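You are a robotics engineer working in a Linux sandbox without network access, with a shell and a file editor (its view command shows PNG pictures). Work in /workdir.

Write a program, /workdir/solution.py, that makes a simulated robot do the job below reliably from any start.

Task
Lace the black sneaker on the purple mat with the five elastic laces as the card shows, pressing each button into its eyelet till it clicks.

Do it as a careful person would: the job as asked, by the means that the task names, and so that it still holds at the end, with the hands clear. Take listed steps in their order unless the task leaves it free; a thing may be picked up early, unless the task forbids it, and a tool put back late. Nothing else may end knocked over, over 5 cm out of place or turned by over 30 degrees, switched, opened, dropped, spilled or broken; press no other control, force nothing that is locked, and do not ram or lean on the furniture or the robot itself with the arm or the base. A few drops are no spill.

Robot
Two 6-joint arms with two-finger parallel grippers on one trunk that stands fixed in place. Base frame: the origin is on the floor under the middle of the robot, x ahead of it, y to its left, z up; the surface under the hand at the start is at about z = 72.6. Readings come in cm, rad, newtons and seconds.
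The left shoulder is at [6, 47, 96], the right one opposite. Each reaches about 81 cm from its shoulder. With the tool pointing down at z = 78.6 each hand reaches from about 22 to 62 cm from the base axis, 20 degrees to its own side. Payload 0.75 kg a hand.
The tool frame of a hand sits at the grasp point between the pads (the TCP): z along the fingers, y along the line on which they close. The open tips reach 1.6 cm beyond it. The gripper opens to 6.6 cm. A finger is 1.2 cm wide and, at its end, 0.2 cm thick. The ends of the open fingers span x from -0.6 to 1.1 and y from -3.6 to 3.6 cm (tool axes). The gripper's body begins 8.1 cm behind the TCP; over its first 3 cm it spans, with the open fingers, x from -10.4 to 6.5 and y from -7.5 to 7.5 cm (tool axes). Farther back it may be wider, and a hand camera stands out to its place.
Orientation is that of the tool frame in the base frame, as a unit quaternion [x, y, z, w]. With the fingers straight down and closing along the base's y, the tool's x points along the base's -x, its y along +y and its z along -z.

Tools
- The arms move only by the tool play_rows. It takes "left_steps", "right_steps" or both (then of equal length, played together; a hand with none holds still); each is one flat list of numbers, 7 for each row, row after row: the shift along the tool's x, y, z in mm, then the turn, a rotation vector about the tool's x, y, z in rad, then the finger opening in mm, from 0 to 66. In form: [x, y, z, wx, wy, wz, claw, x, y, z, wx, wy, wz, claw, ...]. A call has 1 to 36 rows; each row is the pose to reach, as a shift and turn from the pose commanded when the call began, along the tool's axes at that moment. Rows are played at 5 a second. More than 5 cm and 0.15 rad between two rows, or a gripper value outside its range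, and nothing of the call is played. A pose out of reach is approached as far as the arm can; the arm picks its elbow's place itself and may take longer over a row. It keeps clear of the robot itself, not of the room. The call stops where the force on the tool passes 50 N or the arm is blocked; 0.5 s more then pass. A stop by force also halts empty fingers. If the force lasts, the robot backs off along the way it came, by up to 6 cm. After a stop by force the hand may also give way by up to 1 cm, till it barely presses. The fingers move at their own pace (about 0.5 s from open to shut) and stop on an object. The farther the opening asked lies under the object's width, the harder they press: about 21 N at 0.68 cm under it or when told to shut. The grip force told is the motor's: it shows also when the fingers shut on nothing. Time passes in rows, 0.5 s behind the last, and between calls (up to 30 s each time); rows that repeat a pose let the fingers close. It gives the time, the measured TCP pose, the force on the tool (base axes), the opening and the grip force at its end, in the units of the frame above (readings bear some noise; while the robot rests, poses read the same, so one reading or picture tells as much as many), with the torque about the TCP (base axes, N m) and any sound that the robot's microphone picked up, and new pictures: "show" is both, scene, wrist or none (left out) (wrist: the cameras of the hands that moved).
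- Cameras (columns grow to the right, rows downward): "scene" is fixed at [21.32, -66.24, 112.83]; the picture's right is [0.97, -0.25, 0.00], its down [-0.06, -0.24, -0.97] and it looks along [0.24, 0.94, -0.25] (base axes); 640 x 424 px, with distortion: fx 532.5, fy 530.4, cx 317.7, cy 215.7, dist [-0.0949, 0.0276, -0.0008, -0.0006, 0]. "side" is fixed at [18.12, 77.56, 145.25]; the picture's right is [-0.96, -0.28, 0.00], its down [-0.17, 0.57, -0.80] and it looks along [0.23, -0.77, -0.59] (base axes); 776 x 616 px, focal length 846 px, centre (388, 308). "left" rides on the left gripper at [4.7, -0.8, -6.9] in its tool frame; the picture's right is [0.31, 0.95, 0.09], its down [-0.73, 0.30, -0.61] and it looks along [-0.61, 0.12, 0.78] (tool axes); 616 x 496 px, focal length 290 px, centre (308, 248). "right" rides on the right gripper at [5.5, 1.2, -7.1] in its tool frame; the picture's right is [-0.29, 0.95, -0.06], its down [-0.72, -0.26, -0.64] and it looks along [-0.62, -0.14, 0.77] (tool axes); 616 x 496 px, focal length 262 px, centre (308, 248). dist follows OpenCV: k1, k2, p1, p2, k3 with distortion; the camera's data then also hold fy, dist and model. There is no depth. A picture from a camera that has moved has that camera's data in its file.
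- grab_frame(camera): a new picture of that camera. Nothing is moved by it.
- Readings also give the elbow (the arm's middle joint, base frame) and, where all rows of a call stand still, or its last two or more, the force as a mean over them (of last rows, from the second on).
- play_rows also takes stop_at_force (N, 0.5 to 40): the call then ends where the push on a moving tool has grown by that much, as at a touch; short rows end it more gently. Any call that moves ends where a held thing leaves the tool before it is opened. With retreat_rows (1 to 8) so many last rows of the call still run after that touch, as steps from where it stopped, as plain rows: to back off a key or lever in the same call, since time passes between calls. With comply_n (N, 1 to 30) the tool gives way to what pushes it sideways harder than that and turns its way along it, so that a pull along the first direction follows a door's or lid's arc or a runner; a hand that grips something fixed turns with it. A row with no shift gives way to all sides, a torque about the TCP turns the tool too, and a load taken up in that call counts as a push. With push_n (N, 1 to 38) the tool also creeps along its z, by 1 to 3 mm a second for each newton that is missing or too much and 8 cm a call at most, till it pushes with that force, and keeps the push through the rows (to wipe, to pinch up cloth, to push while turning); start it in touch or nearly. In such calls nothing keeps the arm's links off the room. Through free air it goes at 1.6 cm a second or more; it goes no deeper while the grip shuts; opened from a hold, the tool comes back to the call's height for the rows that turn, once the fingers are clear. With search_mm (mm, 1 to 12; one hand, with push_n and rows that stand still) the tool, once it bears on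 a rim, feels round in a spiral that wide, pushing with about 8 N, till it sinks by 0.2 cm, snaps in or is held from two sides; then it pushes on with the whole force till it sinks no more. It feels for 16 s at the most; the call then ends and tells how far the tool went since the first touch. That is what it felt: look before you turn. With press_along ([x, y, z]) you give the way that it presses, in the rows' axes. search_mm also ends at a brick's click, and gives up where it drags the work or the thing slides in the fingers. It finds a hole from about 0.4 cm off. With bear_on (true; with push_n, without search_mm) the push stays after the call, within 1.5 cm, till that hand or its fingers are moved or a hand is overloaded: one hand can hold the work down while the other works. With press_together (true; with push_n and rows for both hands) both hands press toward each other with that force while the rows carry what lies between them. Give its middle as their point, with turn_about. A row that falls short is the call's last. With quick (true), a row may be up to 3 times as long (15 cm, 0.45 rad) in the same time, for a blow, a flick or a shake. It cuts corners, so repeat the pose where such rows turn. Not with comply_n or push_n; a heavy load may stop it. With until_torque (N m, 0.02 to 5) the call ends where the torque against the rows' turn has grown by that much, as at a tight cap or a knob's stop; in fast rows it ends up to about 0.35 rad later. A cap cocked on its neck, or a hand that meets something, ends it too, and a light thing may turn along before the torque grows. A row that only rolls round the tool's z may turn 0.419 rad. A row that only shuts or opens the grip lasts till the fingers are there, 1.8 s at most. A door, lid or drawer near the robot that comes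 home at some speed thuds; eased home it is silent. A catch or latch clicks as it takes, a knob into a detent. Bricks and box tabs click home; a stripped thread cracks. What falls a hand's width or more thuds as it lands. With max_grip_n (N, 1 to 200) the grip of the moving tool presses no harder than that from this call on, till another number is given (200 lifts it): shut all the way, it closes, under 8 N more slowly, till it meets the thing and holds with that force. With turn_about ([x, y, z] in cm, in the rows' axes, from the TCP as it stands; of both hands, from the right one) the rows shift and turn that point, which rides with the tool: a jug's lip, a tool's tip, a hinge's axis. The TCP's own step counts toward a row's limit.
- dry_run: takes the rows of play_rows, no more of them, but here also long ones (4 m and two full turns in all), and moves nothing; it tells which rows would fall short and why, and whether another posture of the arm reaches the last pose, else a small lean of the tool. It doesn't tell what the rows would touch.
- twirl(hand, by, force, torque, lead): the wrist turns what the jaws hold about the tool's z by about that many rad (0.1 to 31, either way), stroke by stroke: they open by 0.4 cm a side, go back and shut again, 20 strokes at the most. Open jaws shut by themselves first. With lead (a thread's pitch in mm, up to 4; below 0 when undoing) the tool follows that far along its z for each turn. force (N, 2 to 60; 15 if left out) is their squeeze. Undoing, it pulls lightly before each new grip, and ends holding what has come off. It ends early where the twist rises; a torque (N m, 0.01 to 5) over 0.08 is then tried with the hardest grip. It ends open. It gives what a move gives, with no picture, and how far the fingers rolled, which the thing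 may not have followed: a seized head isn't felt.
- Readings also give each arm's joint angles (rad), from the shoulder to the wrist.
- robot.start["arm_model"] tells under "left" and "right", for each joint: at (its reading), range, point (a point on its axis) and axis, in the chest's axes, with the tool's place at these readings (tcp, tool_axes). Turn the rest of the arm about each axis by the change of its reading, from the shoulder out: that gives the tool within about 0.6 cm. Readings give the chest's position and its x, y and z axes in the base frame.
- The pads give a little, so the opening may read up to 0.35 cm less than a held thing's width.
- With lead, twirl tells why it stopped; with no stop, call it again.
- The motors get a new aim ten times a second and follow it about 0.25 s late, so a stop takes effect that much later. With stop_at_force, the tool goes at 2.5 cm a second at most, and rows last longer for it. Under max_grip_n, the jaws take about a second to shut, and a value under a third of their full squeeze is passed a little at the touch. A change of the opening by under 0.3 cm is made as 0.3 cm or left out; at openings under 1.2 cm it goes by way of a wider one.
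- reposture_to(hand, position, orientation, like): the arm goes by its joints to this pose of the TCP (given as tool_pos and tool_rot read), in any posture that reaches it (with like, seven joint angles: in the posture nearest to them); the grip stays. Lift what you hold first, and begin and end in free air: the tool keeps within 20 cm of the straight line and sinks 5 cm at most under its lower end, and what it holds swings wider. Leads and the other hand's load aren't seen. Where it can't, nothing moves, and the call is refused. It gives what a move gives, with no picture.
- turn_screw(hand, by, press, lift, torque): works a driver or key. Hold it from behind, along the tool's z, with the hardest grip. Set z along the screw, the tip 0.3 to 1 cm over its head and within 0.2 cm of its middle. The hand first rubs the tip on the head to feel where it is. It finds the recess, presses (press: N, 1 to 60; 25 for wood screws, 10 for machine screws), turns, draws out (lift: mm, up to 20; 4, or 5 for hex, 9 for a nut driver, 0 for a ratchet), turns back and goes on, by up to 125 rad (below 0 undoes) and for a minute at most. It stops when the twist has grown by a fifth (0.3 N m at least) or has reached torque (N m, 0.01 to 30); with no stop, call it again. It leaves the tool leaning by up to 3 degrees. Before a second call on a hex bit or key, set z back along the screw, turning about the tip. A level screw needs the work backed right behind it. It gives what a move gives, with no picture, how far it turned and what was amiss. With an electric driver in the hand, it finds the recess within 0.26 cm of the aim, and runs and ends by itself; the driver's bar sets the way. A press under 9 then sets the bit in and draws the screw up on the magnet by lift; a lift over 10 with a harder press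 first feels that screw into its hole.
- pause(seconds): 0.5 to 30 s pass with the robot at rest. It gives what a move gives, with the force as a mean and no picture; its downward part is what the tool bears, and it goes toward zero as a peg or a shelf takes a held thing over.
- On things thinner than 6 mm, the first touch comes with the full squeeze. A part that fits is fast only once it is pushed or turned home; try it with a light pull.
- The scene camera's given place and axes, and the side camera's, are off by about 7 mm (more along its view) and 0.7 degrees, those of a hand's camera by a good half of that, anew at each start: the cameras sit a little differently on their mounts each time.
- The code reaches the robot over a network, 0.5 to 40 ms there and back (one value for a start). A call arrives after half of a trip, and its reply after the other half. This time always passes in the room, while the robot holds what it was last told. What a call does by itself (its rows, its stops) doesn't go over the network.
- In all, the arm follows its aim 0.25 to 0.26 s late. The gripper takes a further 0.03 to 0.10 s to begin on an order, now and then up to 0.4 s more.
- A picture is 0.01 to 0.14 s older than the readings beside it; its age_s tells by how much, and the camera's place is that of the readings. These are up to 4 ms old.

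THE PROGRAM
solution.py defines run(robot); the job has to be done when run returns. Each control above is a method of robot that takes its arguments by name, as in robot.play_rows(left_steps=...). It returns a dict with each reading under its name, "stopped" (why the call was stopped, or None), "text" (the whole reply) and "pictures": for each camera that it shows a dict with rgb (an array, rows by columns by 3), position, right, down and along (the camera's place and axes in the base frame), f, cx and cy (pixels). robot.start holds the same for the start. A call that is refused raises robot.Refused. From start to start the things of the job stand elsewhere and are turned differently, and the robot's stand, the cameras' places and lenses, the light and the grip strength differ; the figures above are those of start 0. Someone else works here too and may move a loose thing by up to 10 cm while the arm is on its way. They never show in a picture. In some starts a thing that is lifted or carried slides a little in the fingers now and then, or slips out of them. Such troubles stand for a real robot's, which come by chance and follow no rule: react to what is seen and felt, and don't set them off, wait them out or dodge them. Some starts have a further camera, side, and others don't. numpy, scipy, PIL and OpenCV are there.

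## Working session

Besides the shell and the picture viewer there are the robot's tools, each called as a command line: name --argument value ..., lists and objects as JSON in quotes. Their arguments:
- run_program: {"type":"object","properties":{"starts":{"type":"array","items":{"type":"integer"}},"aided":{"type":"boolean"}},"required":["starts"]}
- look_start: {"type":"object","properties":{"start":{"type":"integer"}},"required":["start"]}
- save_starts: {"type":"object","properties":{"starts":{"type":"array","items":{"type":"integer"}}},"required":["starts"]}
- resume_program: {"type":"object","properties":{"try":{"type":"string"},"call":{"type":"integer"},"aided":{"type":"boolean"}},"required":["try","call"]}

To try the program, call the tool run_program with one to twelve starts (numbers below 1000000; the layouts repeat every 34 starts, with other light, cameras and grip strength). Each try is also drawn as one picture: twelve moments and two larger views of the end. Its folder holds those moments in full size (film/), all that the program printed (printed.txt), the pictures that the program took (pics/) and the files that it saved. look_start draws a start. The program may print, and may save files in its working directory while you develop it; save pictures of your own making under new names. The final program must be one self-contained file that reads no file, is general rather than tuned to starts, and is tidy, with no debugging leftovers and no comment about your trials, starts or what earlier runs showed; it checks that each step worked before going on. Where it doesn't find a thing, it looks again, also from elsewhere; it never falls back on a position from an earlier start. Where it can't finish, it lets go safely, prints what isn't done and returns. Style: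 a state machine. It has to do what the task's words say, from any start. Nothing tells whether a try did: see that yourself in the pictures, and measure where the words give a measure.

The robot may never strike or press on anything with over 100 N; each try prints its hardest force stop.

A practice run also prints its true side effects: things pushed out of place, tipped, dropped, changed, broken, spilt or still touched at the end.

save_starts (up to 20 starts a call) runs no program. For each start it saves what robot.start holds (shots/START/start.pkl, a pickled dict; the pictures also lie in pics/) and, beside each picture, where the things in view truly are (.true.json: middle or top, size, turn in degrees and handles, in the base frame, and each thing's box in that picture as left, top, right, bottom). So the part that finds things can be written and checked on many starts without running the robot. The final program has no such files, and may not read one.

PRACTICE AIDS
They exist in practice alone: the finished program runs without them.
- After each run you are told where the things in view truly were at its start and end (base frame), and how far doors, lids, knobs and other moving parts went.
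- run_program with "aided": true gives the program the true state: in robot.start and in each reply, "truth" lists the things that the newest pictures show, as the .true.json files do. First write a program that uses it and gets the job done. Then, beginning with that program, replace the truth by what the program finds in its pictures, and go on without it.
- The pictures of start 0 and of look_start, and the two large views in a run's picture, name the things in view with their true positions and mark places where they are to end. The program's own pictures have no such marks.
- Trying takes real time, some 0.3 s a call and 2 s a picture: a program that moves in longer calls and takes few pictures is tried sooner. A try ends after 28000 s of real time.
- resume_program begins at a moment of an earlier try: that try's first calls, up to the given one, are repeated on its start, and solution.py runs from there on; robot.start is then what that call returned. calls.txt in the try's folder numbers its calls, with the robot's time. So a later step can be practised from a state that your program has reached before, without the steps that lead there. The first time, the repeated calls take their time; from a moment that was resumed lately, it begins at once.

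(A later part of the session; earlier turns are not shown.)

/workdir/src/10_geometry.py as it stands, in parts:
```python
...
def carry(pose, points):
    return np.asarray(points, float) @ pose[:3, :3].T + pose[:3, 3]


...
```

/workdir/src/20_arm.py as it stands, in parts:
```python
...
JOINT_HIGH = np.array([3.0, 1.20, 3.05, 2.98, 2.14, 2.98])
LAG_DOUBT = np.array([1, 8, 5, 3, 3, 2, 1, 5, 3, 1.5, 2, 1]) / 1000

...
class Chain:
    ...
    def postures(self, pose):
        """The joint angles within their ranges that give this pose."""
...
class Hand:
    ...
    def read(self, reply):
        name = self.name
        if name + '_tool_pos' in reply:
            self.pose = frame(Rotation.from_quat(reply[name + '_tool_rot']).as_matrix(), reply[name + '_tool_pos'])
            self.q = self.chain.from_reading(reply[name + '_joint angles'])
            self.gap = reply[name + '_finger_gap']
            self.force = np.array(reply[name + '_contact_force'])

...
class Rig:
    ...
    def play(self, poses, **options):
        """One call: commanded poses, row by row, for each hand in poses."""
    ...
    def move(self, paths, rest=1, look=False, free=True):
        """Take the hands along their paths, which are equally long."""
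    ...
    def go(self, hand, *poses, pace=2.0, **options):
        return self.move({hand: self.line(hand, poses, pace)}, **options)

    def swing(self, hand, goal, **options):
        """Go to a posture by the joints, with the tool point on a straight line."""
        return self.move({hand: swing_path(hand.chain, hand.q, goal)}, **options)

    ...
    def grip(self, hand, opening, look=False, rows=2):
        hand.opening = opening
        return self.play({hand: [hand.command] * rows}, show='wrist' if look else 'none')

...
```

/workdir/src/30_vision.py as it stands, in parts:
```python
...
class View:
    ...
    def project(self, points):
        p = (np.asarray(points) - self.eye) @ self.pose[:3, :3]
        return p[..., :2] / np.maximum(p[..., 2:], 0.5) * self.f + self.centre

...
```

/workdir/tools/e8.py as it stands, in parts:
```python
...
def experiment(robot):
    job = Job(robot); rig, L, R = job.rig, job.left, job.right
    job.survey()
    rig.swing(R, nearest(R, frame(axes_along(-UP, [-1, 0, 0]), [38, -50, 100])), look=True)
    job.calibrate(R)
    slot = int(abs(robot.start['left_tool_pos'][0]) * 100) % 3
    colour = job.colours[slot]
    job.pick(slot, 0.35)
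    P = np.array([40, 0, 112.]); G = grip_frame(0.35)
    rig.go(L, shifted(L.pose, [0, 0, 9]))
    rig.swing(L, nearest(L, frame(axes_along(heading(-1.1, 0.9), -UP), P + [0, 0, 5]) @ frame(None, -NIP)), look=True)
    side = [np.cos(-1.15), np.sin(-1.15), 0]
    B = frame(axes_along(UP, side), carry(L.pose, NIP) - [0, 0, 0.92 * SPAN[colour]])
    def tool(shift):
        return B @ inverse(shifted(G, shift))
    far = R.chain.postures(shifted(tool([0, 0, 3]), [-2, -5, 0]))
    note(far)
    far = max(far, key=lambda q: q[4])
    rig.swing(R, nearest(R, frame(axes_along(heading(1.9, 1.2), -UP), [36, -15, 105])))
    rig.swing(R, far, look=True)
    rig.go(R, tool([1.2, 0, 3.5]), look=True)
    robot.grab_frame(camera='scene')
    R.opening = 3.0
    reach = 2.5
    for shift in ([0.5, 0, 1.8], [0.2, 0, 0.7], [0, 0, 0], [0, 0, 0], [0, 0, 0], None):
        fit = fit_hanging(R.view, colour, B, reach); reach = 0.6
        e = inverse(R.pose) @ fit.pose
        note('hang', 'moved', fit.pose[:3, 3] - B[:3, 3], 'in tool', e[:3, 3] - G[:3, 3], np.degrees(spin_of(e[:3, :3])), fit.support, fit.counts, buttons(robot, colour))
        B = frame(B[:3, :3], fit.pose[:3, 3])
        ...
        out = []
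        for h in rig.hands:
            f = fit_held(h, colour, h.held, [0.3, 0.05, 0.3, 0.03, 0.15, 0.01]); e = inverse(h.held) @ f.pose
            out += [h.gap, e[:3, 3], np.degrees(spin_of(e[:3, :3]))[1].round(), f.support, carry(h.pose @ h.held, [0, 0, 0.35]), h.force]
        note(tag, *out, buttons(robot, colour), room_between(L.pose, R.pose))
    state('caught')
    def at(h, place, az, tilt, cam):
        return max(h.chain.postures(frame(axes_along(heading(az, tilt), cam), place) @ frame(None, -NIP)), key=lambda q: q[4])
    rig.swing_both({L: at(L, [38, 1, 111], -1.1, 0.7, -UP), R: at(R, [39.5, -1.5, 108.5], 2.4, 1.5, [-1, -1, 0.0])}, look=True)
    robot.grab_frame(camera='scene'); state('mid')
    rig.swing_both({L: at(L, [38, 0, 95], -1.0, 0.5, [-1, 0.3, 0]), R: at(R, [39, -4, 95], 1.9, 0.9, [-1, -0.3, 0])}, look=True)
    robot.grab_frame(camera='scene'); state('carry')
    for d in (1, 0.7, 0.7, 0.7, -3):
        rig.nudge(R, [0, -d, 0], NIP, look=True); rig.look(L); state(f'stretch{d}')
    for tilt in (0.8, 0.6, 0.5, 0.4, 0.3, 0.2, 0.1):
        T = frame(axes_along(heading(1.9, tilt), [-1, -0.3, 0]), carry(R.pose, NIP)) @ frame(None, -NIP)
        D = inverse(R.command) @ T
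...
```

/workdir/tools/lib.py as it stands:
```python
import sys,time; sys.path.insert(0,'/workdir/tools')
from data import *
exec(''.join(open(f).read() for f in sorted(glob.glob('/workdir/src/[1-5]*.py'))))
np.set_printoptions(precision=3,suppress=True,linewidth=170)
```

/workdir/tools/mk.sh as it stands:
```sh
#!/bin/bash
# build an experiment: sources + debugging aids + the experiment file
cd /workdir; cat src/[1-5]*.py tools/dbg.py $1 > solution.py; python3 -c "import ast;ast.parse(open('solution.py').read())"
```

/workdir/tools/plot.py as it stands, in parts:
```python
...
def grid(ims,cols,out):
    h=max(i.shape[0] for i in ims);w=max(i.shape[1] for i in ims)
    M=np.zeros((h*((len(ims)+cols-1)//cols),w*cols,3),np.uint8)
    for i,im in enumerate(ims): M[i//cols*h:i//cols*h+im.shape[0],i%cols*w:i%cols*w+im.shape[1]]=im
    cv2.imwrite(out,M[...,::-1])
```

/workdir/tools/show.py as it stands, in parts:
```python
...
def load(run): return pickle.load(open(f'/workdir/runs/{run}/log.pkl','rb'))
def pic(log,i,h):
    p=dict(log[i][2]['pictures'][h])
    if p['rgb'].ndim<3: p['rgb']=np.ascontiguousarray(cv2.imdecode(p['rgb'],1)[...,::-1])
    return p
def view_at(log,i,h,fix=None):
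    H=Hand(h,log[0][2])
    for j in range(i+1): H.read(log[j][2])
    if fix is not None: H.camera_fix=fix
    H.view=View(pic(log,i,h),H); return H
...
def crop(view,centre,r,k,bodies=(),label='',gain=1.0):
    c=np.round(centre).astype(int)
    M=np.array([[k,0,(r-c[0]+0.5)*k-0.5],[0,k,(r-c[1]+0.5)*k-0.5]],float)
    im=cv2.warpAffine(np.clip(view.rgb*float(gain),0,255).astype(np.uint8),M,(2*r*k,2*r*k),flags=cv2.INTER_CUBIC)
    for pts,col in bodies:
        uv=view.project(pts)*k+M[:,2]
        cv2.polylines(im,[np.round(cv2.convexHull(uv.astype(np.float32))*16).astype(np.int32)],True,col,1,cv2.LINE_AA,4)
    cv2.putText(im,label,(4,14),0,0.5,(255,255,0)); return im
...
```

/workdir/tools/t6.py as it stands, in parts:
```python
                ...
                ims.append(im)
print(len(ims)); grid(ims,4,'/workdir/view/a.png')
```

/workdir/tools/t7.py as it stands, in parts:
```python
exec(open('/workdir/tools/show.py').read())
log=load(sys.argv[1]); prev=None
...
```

```bash
cd /workdir && python3 - <<'EOF'
s=open('src/20_arm.py').read()
s=s.replace("LAG_DOUBT = np.array([1, 8, 5, 3, 3, 2, 1, 5, 3, 1.5, 2, 1]) / 1000","LAG_DOUBT = np.array([1, 8, 4, 2.5, 2, 2, 1.5, 5, 3, 2.5, 3.5, 1]) / 1000")
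s=s.replace('''        hand.opening = opening
        return self.play({hand: [hand.command] * rows}, show='wrist' if look else 'none')''','''        """Open or shut the fingers, with the joints unstrained so that they stay where they are."""
        hand.opening = opening
        return self.move({hand: [hand.q]}, rest=rows, look=look, free=False)''')
open('src/20_arm.py','w').write(s)
s=open('tools/e8.py').read()
s=s.replace("[40, 0, 112.]","[39, 0, 113.]").replace("-1.15","-1.4")
a=s.index("    far = R.chain"); b=s.index("    rig.go(R, tool([1.2")
s=s[:a]+"    rig.swing(R, max(R.chain.postures(tool([1.5, 0, 5])), key=lambda q: q[4]), look=True)\n"+s[b:]
s=s.replace("2.4, 1.5, [-1, -1, 0.0]","2.1, 1.5, [-1, -1, 0.0]")
open('tools/e8.py','w').write(s)
EOF
tools/mk.sh tools/e8.py
```

```text
(no output)
```

run_program --starts '[4]' --aided true

```text
start 4: the program ran to its end; ended at 55 s after 41 calls; force stops 0; side effects: white lace a is still touched; white lace b is still touched; picture: runs/015_start4/film.png
truly, at the start (base frame, cm): white elastic lace middle [43.5, 18.2, 75.4]; white lace button middle [43.3, 20.3, 75.2], turned -84.0 degrees; white lace button middle [43.7, 16.1, 75.2], turned -84.0 degrees; orange elastic lace middle [36.5, 17.5, 75.4]; orange lace button middle [36.3, 20.0, 75.2], turned -84.0 degrees; orange lace button middle [36.8, 15.0, 75.2], turned -84.0 degrees; orange elastic lace middle [47.0, 18.5, 75.4]; orange lace button middle [46.7, 21.1, 75.2], turned -84.0 degrees; orange lace button middle [47.2, 16.0, 75.2], turned -84.0 degrees; blue elastic lace middle [50.5, 18.9, 75.4]; blue lace button middle [50.2, 21.6, 75.2], turned -84.0 degrees; blue lace button middle [50.7, 16.2, 75.2],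 turned -84.0 degrees; blue elastic lace middle [40.0, 17.9, 75.4]; blue lace button middle [39.7, 20.6, 75.2], turned -84.0 degrees; blue lace button middle [40.3, 15.1, 75.2], turned -84.0 degrees; lasted sneaker middle [42.4, 1.8, 78.7], turned -171.0 degrees
truly, at the end (base frame, cm): white elastic lace middle [38.0, -2.0, 94.1]; white lace button middle [37.9, -1.1, 95.1], turned -62.0 degrees; white lace button middle [38.0, -3.4, 94.2], turned 152.0 degrees; orange elastic lace middle [36.4, 17.7, 75.4]; orange lace button middle [36.1, 20.3, 75.2], turned -84.0 degrees; orange lace button middle [36.6, 15.2, 75.2], turned -84.0 degrees; orange elastic lace middle [46.8, 18.8, 75.4]; orange lace button middle [46.5, 21.4, 75.2], turned -84.0 degrees; orange lace button middle [47.1, 16.3, 75.2], turned -84.0 degrees; blue elastic lace middle [50.3, 19.2, 75.4]; blue lace button middle [50.0, 21.9, 75.2], turned -84.0 degrees; blue lace button middle [50.6, 16.5, 75.2], turned -84.0 degrees; blue elastic lace middle [39.8, 18.1, 75.4]; blue lace button middle [39.6, 20.8, 75.2], turned -84.0 degrees; blue lace button middle [40.1, 15.4, 75.2], turned -84.0 degrees; lasted sneaker middle [42.4, 1.8, 78.7], turned -171.0 degrees
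```

```bash
cd /workdir && cat runs/015_start4/debug.txt | tail -n +10 | cut -c1-520
```

```text
[6 t=16.9] pick 0.5 moved [0.12 0.01 0.04] miss [0.06 0.03 0.1 ] [-0.75 -0.02 -0.35] [0.68 0.67 0.8  0.74 0.62 0.   0.   0.78 0.   0.93]
[7 t=17.8] pick 0.0 moved [ 0.03 -0.   -0.05] miss [ 0.07  0.02 -0.  ] [-0.84  0.02 -0.23] [0.53 0.79 0.79 0.59 0.6  0.   0.   0.67 0.   0.83]
[8 t=19.2] shut [-0.02  0.08 -0.01  0.    0.   -0.  ] block [-0.02  0.12  0.    0.   -0.    0.  ] [0.81 0.77 0.64 0.65 0.86 0.   0.   1.   0.   0.83]
[8 t=19.2] seen [0.27 0.01 1.24] [ 1.05 19.84 -0.02]
[8 t=19.2] held 0.96 [-0.01  0.01 -0.  ] [-0.42  0.44  0.  ] [0.87] [30]
[9 t=22.7] lifted 0.96 [ 0.03 -0.02 -0.01] [-0.22  1.56  0.02] [0.71] [28]
[14 t=35.3] hang moved [ 0.34 -1.24 -0.32] in tool [1.97 0.24 2.1 ] [-0.79 15.51  0.11] [0.98] [55] [([38.6, -1.4, 117.8], 33), ([38.6, -1.3, 114.0], 179)]
[15 t=36.5] hang moved [-0.04 -0.03  0.06] in tool [0.83 0.14 1.82] [-1.83 15.34 -0.06] [0.92] [53] [([38.6, -1.4, 117.8], 33), ([38.6, -1.3, 114.0], 179)]
[16 t=37.7] hang moved [-0.04  0.01  0.02] in tool [0.16 0.04 0.73] [-2.12 16.7  -0.07] [0.79] [57] [([38.6, -1.4, 117.8], 33), ([38.6, -1.3, 114.0], 179)]
[17 t=38.7] hang moved [ 0.02 -0.06 -0.01] in tool [ 0.05 -0.06  0.15] [-1.99 17.72  0.09] [0.71] [59] [([38.6, -1.4, 117.8], 33), ([38.6, -1.3, 114.0], 179)]
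[18 t=39.5] hang moved [-0.02 -0.02  0.  ] in tool [-0.1  -0.03 -0.09] [-2.16 17.74  0.09] [0.68] [60] [([38.6, -1.4, 117.8], 33), ([38.6, -1.3, 114.0], 179)]
[19 t=40.2] hang moved [0.03 0.03 0.23] in tool [-0.01  0.03  0.17] [-1.35 19.69 -0.07] [0.41] [59] [([38.6, -1.4, 117.8], 33), ([38.6, -1.3, 114.0], 179)]
[20 t=41.6] caught 0.96 [-0.03 -0.01 -0.  ] 3.0 [0.54] [ 38.95  -0.59 117.54] [-8.4 11.4 -9.9] 0.96 [0.04 0.01 0.73] -14.0 [0.24] [ 39.15  -1.8  114.13] [ 1.4  1.  -0.4] [([38.6, -1.4, 117.8], 33), ([38.6, -1.3, 114.1], 179)] 2.843
[22 t=46.1] mid 0.96 [ 0.01 -0.01 -0.01] 1.0 [0.73] [ 38.04   0.95 110.76] [ 0.4 -1.5  4.9] 0.96 [-0.24  0.01  0.07] -2.0 [0.89] [ 39.29  -1.52 108.32] [ 1.4 -0.5 -0.2] [([37.8, 0.1, 111.0], 22), ([39.0, -1.2, 107.8], 87)] 2.787
[24 t=48.6] carry 0.96 [-0.28 -0.05 -0.77] -0.0 [0.27] [38.38  0.02 94.95] [ 1.5 -1.1  4.5] 0.96 [-0.26  0.04  0.07] 0.0 [0.73] [38.72 -3.8  94.65] [13.9  8.6 -0.2] [([38.1, -0.8, 95.1], 19), ([38.6, -3.7, 94.1], 56)] 2.501
[26 t=49.6] stretch1 0.96 [-0.34 -0.03 -0.87] -4.0 [0.35] [38.34  0.   94.94] [ 1.9 -1.3  5.3] 0.96 [-0.28  0.05  0.11] -1.0 [0.85] [38.72 -5.02 94.7 ] [12.7  9.7  0.5] [([38.1, -0.9, 95.1], 19), ([38.6, -4.9, 94.1], 56)] 3.675
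[28 t=50.7] stretch0.7 0.96 [-0.61 -0.01 -0.67] 25.0 [0.42] [38.34 -0.06 94.94] [ 1.9 -2.5  4.4] 0.96 [-0.31  0.07  0.1 ] 1.0 [0.9] [38.61 -5.66 94.76] [12.9  9.9 -0.7] [([38.0, -0.9, 95.1], 19), ([38.5, -5.5, 94.2], 56)] 4.225
[30 t=51.8] stretch0.7 0.96 [-0.71 -0.01 -0.56] 28.0 [0.44] [38.27 -0.13 94.94] [ 2.3 -2.4  3.9] 0.96 [-0.27  0.03  0.06] -1.0 [0.89] [38.47 -6.2  94.81] [12.7 11.8 -0.2] [([38.0, -1.0, 95.1], 19), ([38.4, -6.1, 94.3], 57)] 4.678
[32 t=52.8] stretch0.7 0.96 [-0.83 -0.02 -0.47] 29.0 [0.32] [38.2  -0.18 94.94] [ 1.8 -2.9  3.9] 0.96 [-0.28  0.06  0.06] -2.0 [0.88] [38.19 -6.61 94.9 ] [7.9 9.7 0.6] [([37.9, -1.1, 95.1], 19), ([38.1, -6.5, 94.4], 57)] 5.014
[34 t=54.7] stretch-3 0.96 [-0.72 -0.01 -0.56] 29.0 [0.43] [38.21 -0.18 94.94] [ 0.5 -2.1  4. ] 0.96 [-0.31  0.06  0.11] -3.0 [0.73] [38.09 -3.58 94.77] [-6.  -5.7 -0.3] [([37.9, -1.1, 95.1], 19), ([38.0, -3.4, 94.2], 57)] 2.02
[35 t=54.7] 0.8 1.976 every row is in reach
[36 t=54.7] 0.6 1.89 every row is in reach
[37 t=54.7] 0.5 1.844 every row is in reach
[38 t=54.7] 0.4 0.762 every row is in reach
[39 t=54.7] 0.3 -0.35 every row is in reach
[40 t=54.7] 0.2 -1.454 every row is in reach
[41 t=54.7] 0.1 -2.525 every row is in reach
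```

```bash
cd /workdir && cat > tools/v.py <<'EOF'
"""v.py run r k cols hand:i ... : crops round the fingertips"""
exec(open('/workdir/tools/show.py').read())
log=load(sys.argv[1]); r,k,cols=map(int,sys.argv[2:5]); ims=[]
for a in sys.argv[5:]:
    h={'l':'left','r':'right','s':'scene','d':'side'}[a[0]]; i=int(a[1:])
    while h not in log[i][2]['pictures']: i-=1
    if a[0] in 'sd' or r==0:
        im=pic(log,i,h)['rgb']
        if r: im=cv2.resize(im,None,fx=2*r*k/im.shape[1],fy=2*r*k/im.shape[1],interpolation=cv2.INTER_AREA)
        cv2.putText(im,a,(4,14),0,0.5,(255,255,0)); ims.append(im); continue
    H=view_at(log,i,h); v=H.view
    ims.append(crop(v,v.project(carry(H.pose,[0.4,0,2.0])),r,k,label=a[0]+str(i),gain=1.2))
grid(ims,cols,'/workdir/view/a.png')
EOF
python3 tools/v.py 015_start4 100 2 4 r14 r16 r18 r19 r20 l14 r22 l22 r24 l24 r31 l32
```

```text
(no output)
```

View /workdir/view/a.png

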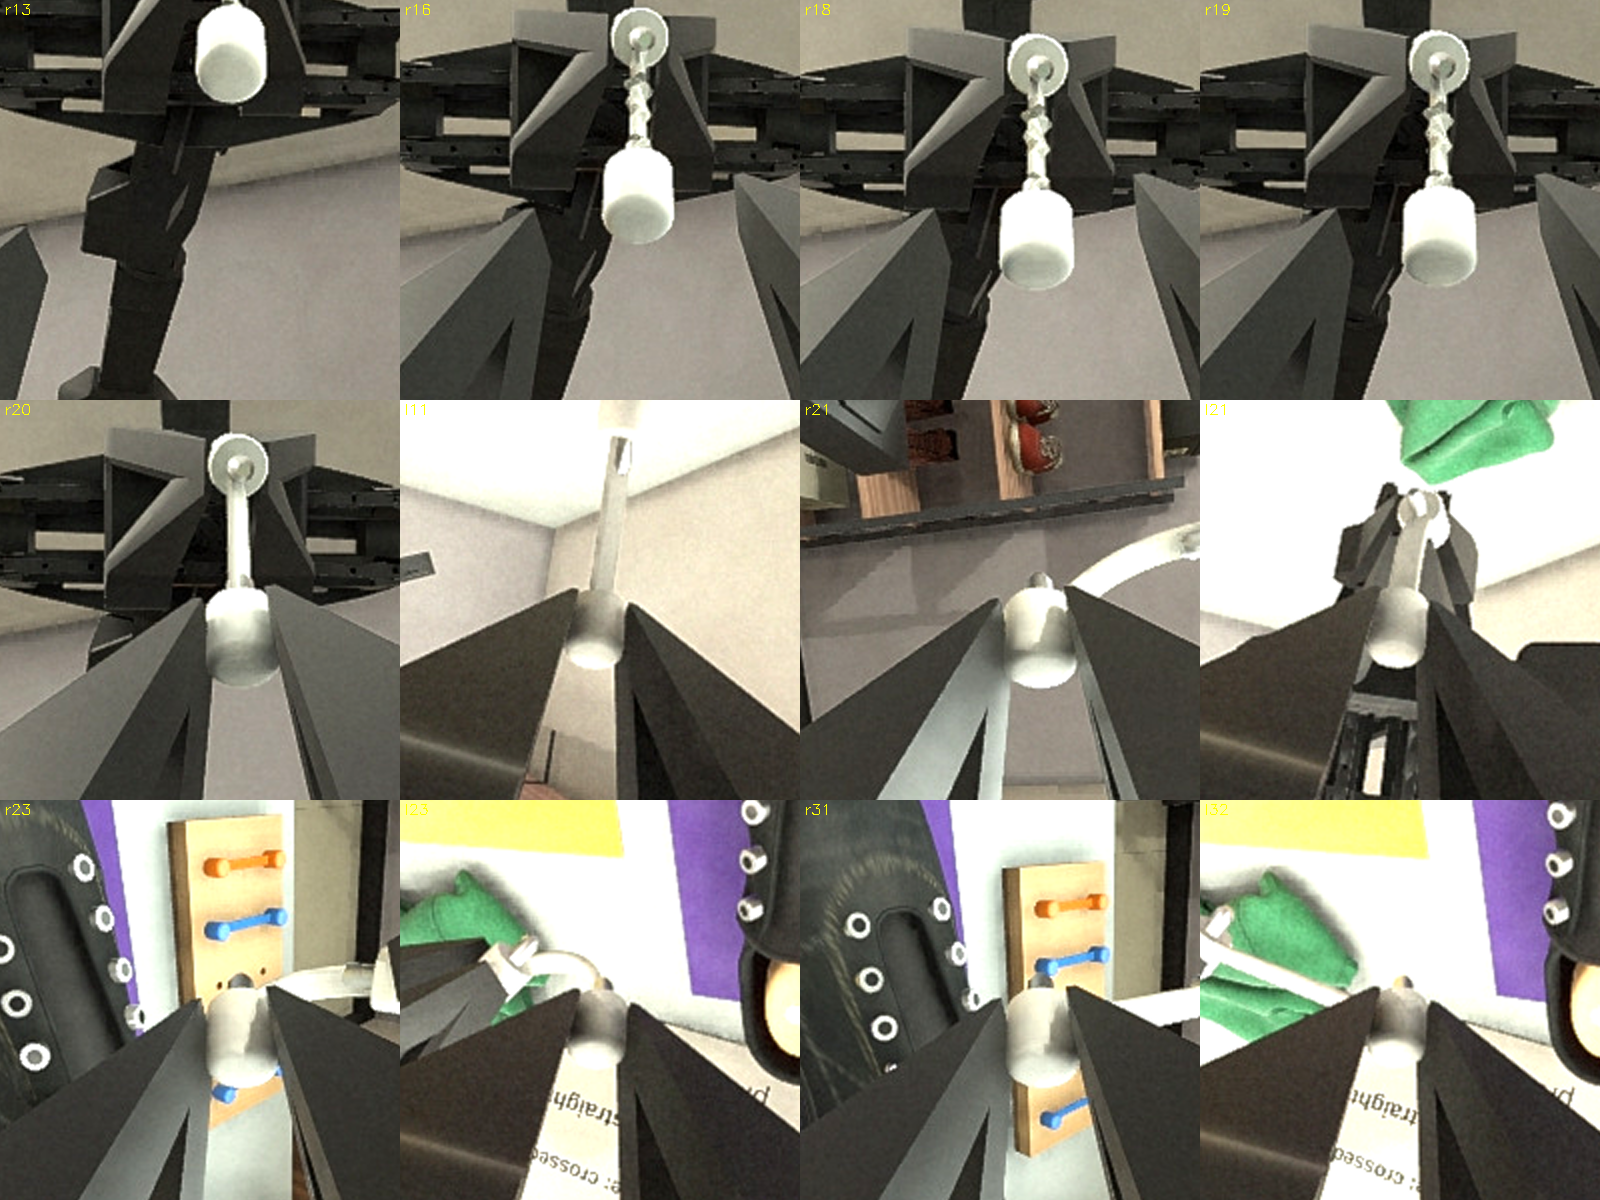

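View /workdir/runs/015_start4/film.png

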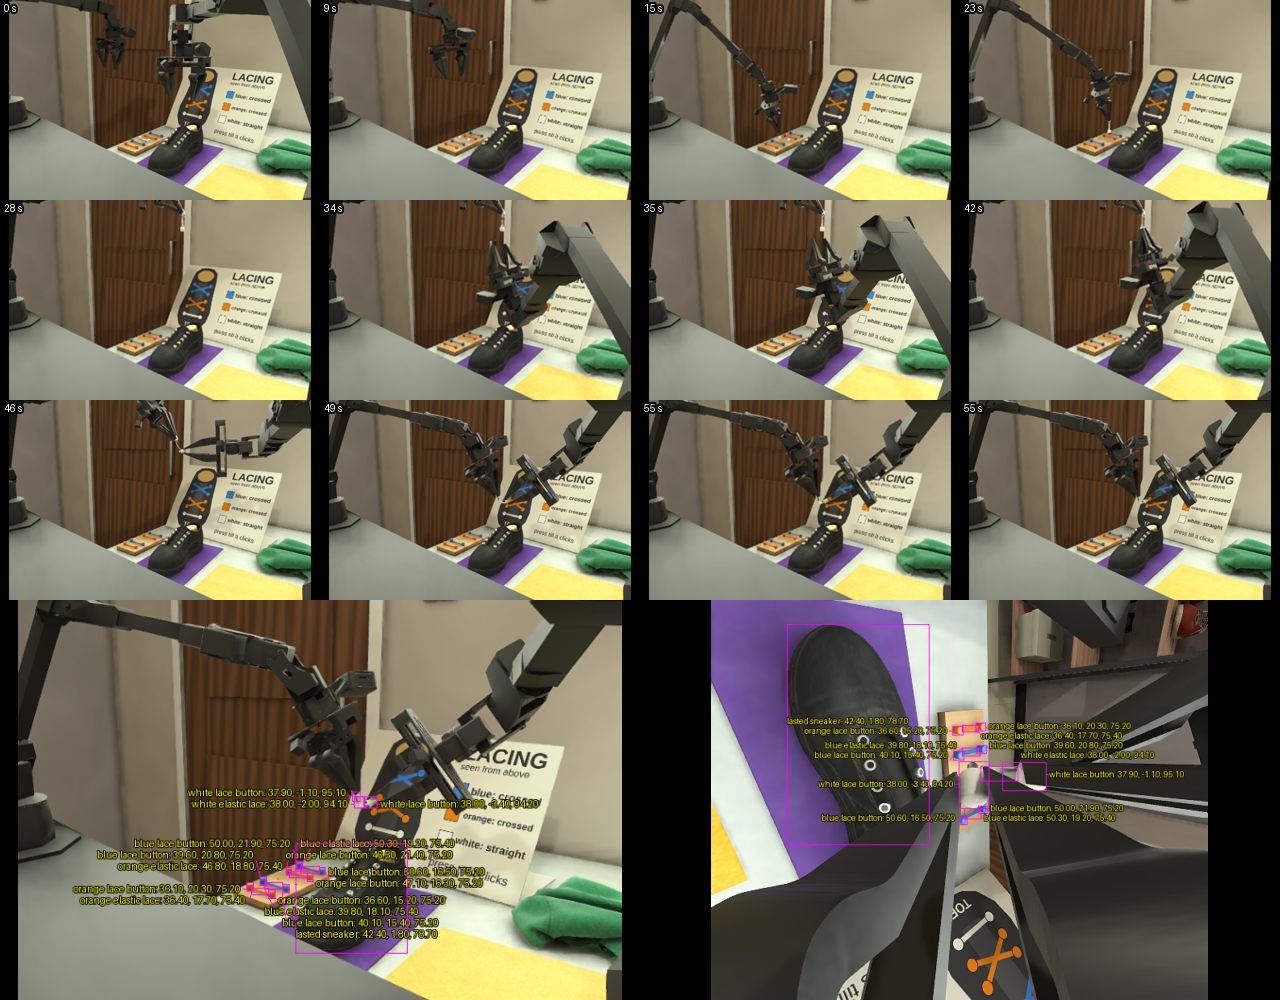

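```bash
cd /workdir && cat > tools/t8.py <<'EOF'
exec(open('/workdir/tools/show.py').read())
log=load('015_start4'); ims=[]
for h,i,d in (('right',23,(0,0)),('right',21,(0,0)),('left',32,(0,0)),('right',23,(80,-5)),('left',32,(-88,-35)),('right',21,(95,-25))):
    H=view_at(log,i,h); v=H.view
    ims.append(crop(v,v.project(carry(H.pose,[0.4,0,2.0]))+np.array(d)+((20,10) if d==(0,0) and h=='right' else (0,5)),32,6))
log=load('011_start9')
for i in (10,12,13,14,15,16):
    H=view_at(log,i,'left'); v=H.view
    ims.append(crop(v,v.project(carry(H.pose,[0.4,0,2.0]))+(-4,2),32,6,gain=1.6))
grid(ims,4,'/workdir/view/a.png')
EOF
python3 tools/t8.py
```

```text
(no output)
```

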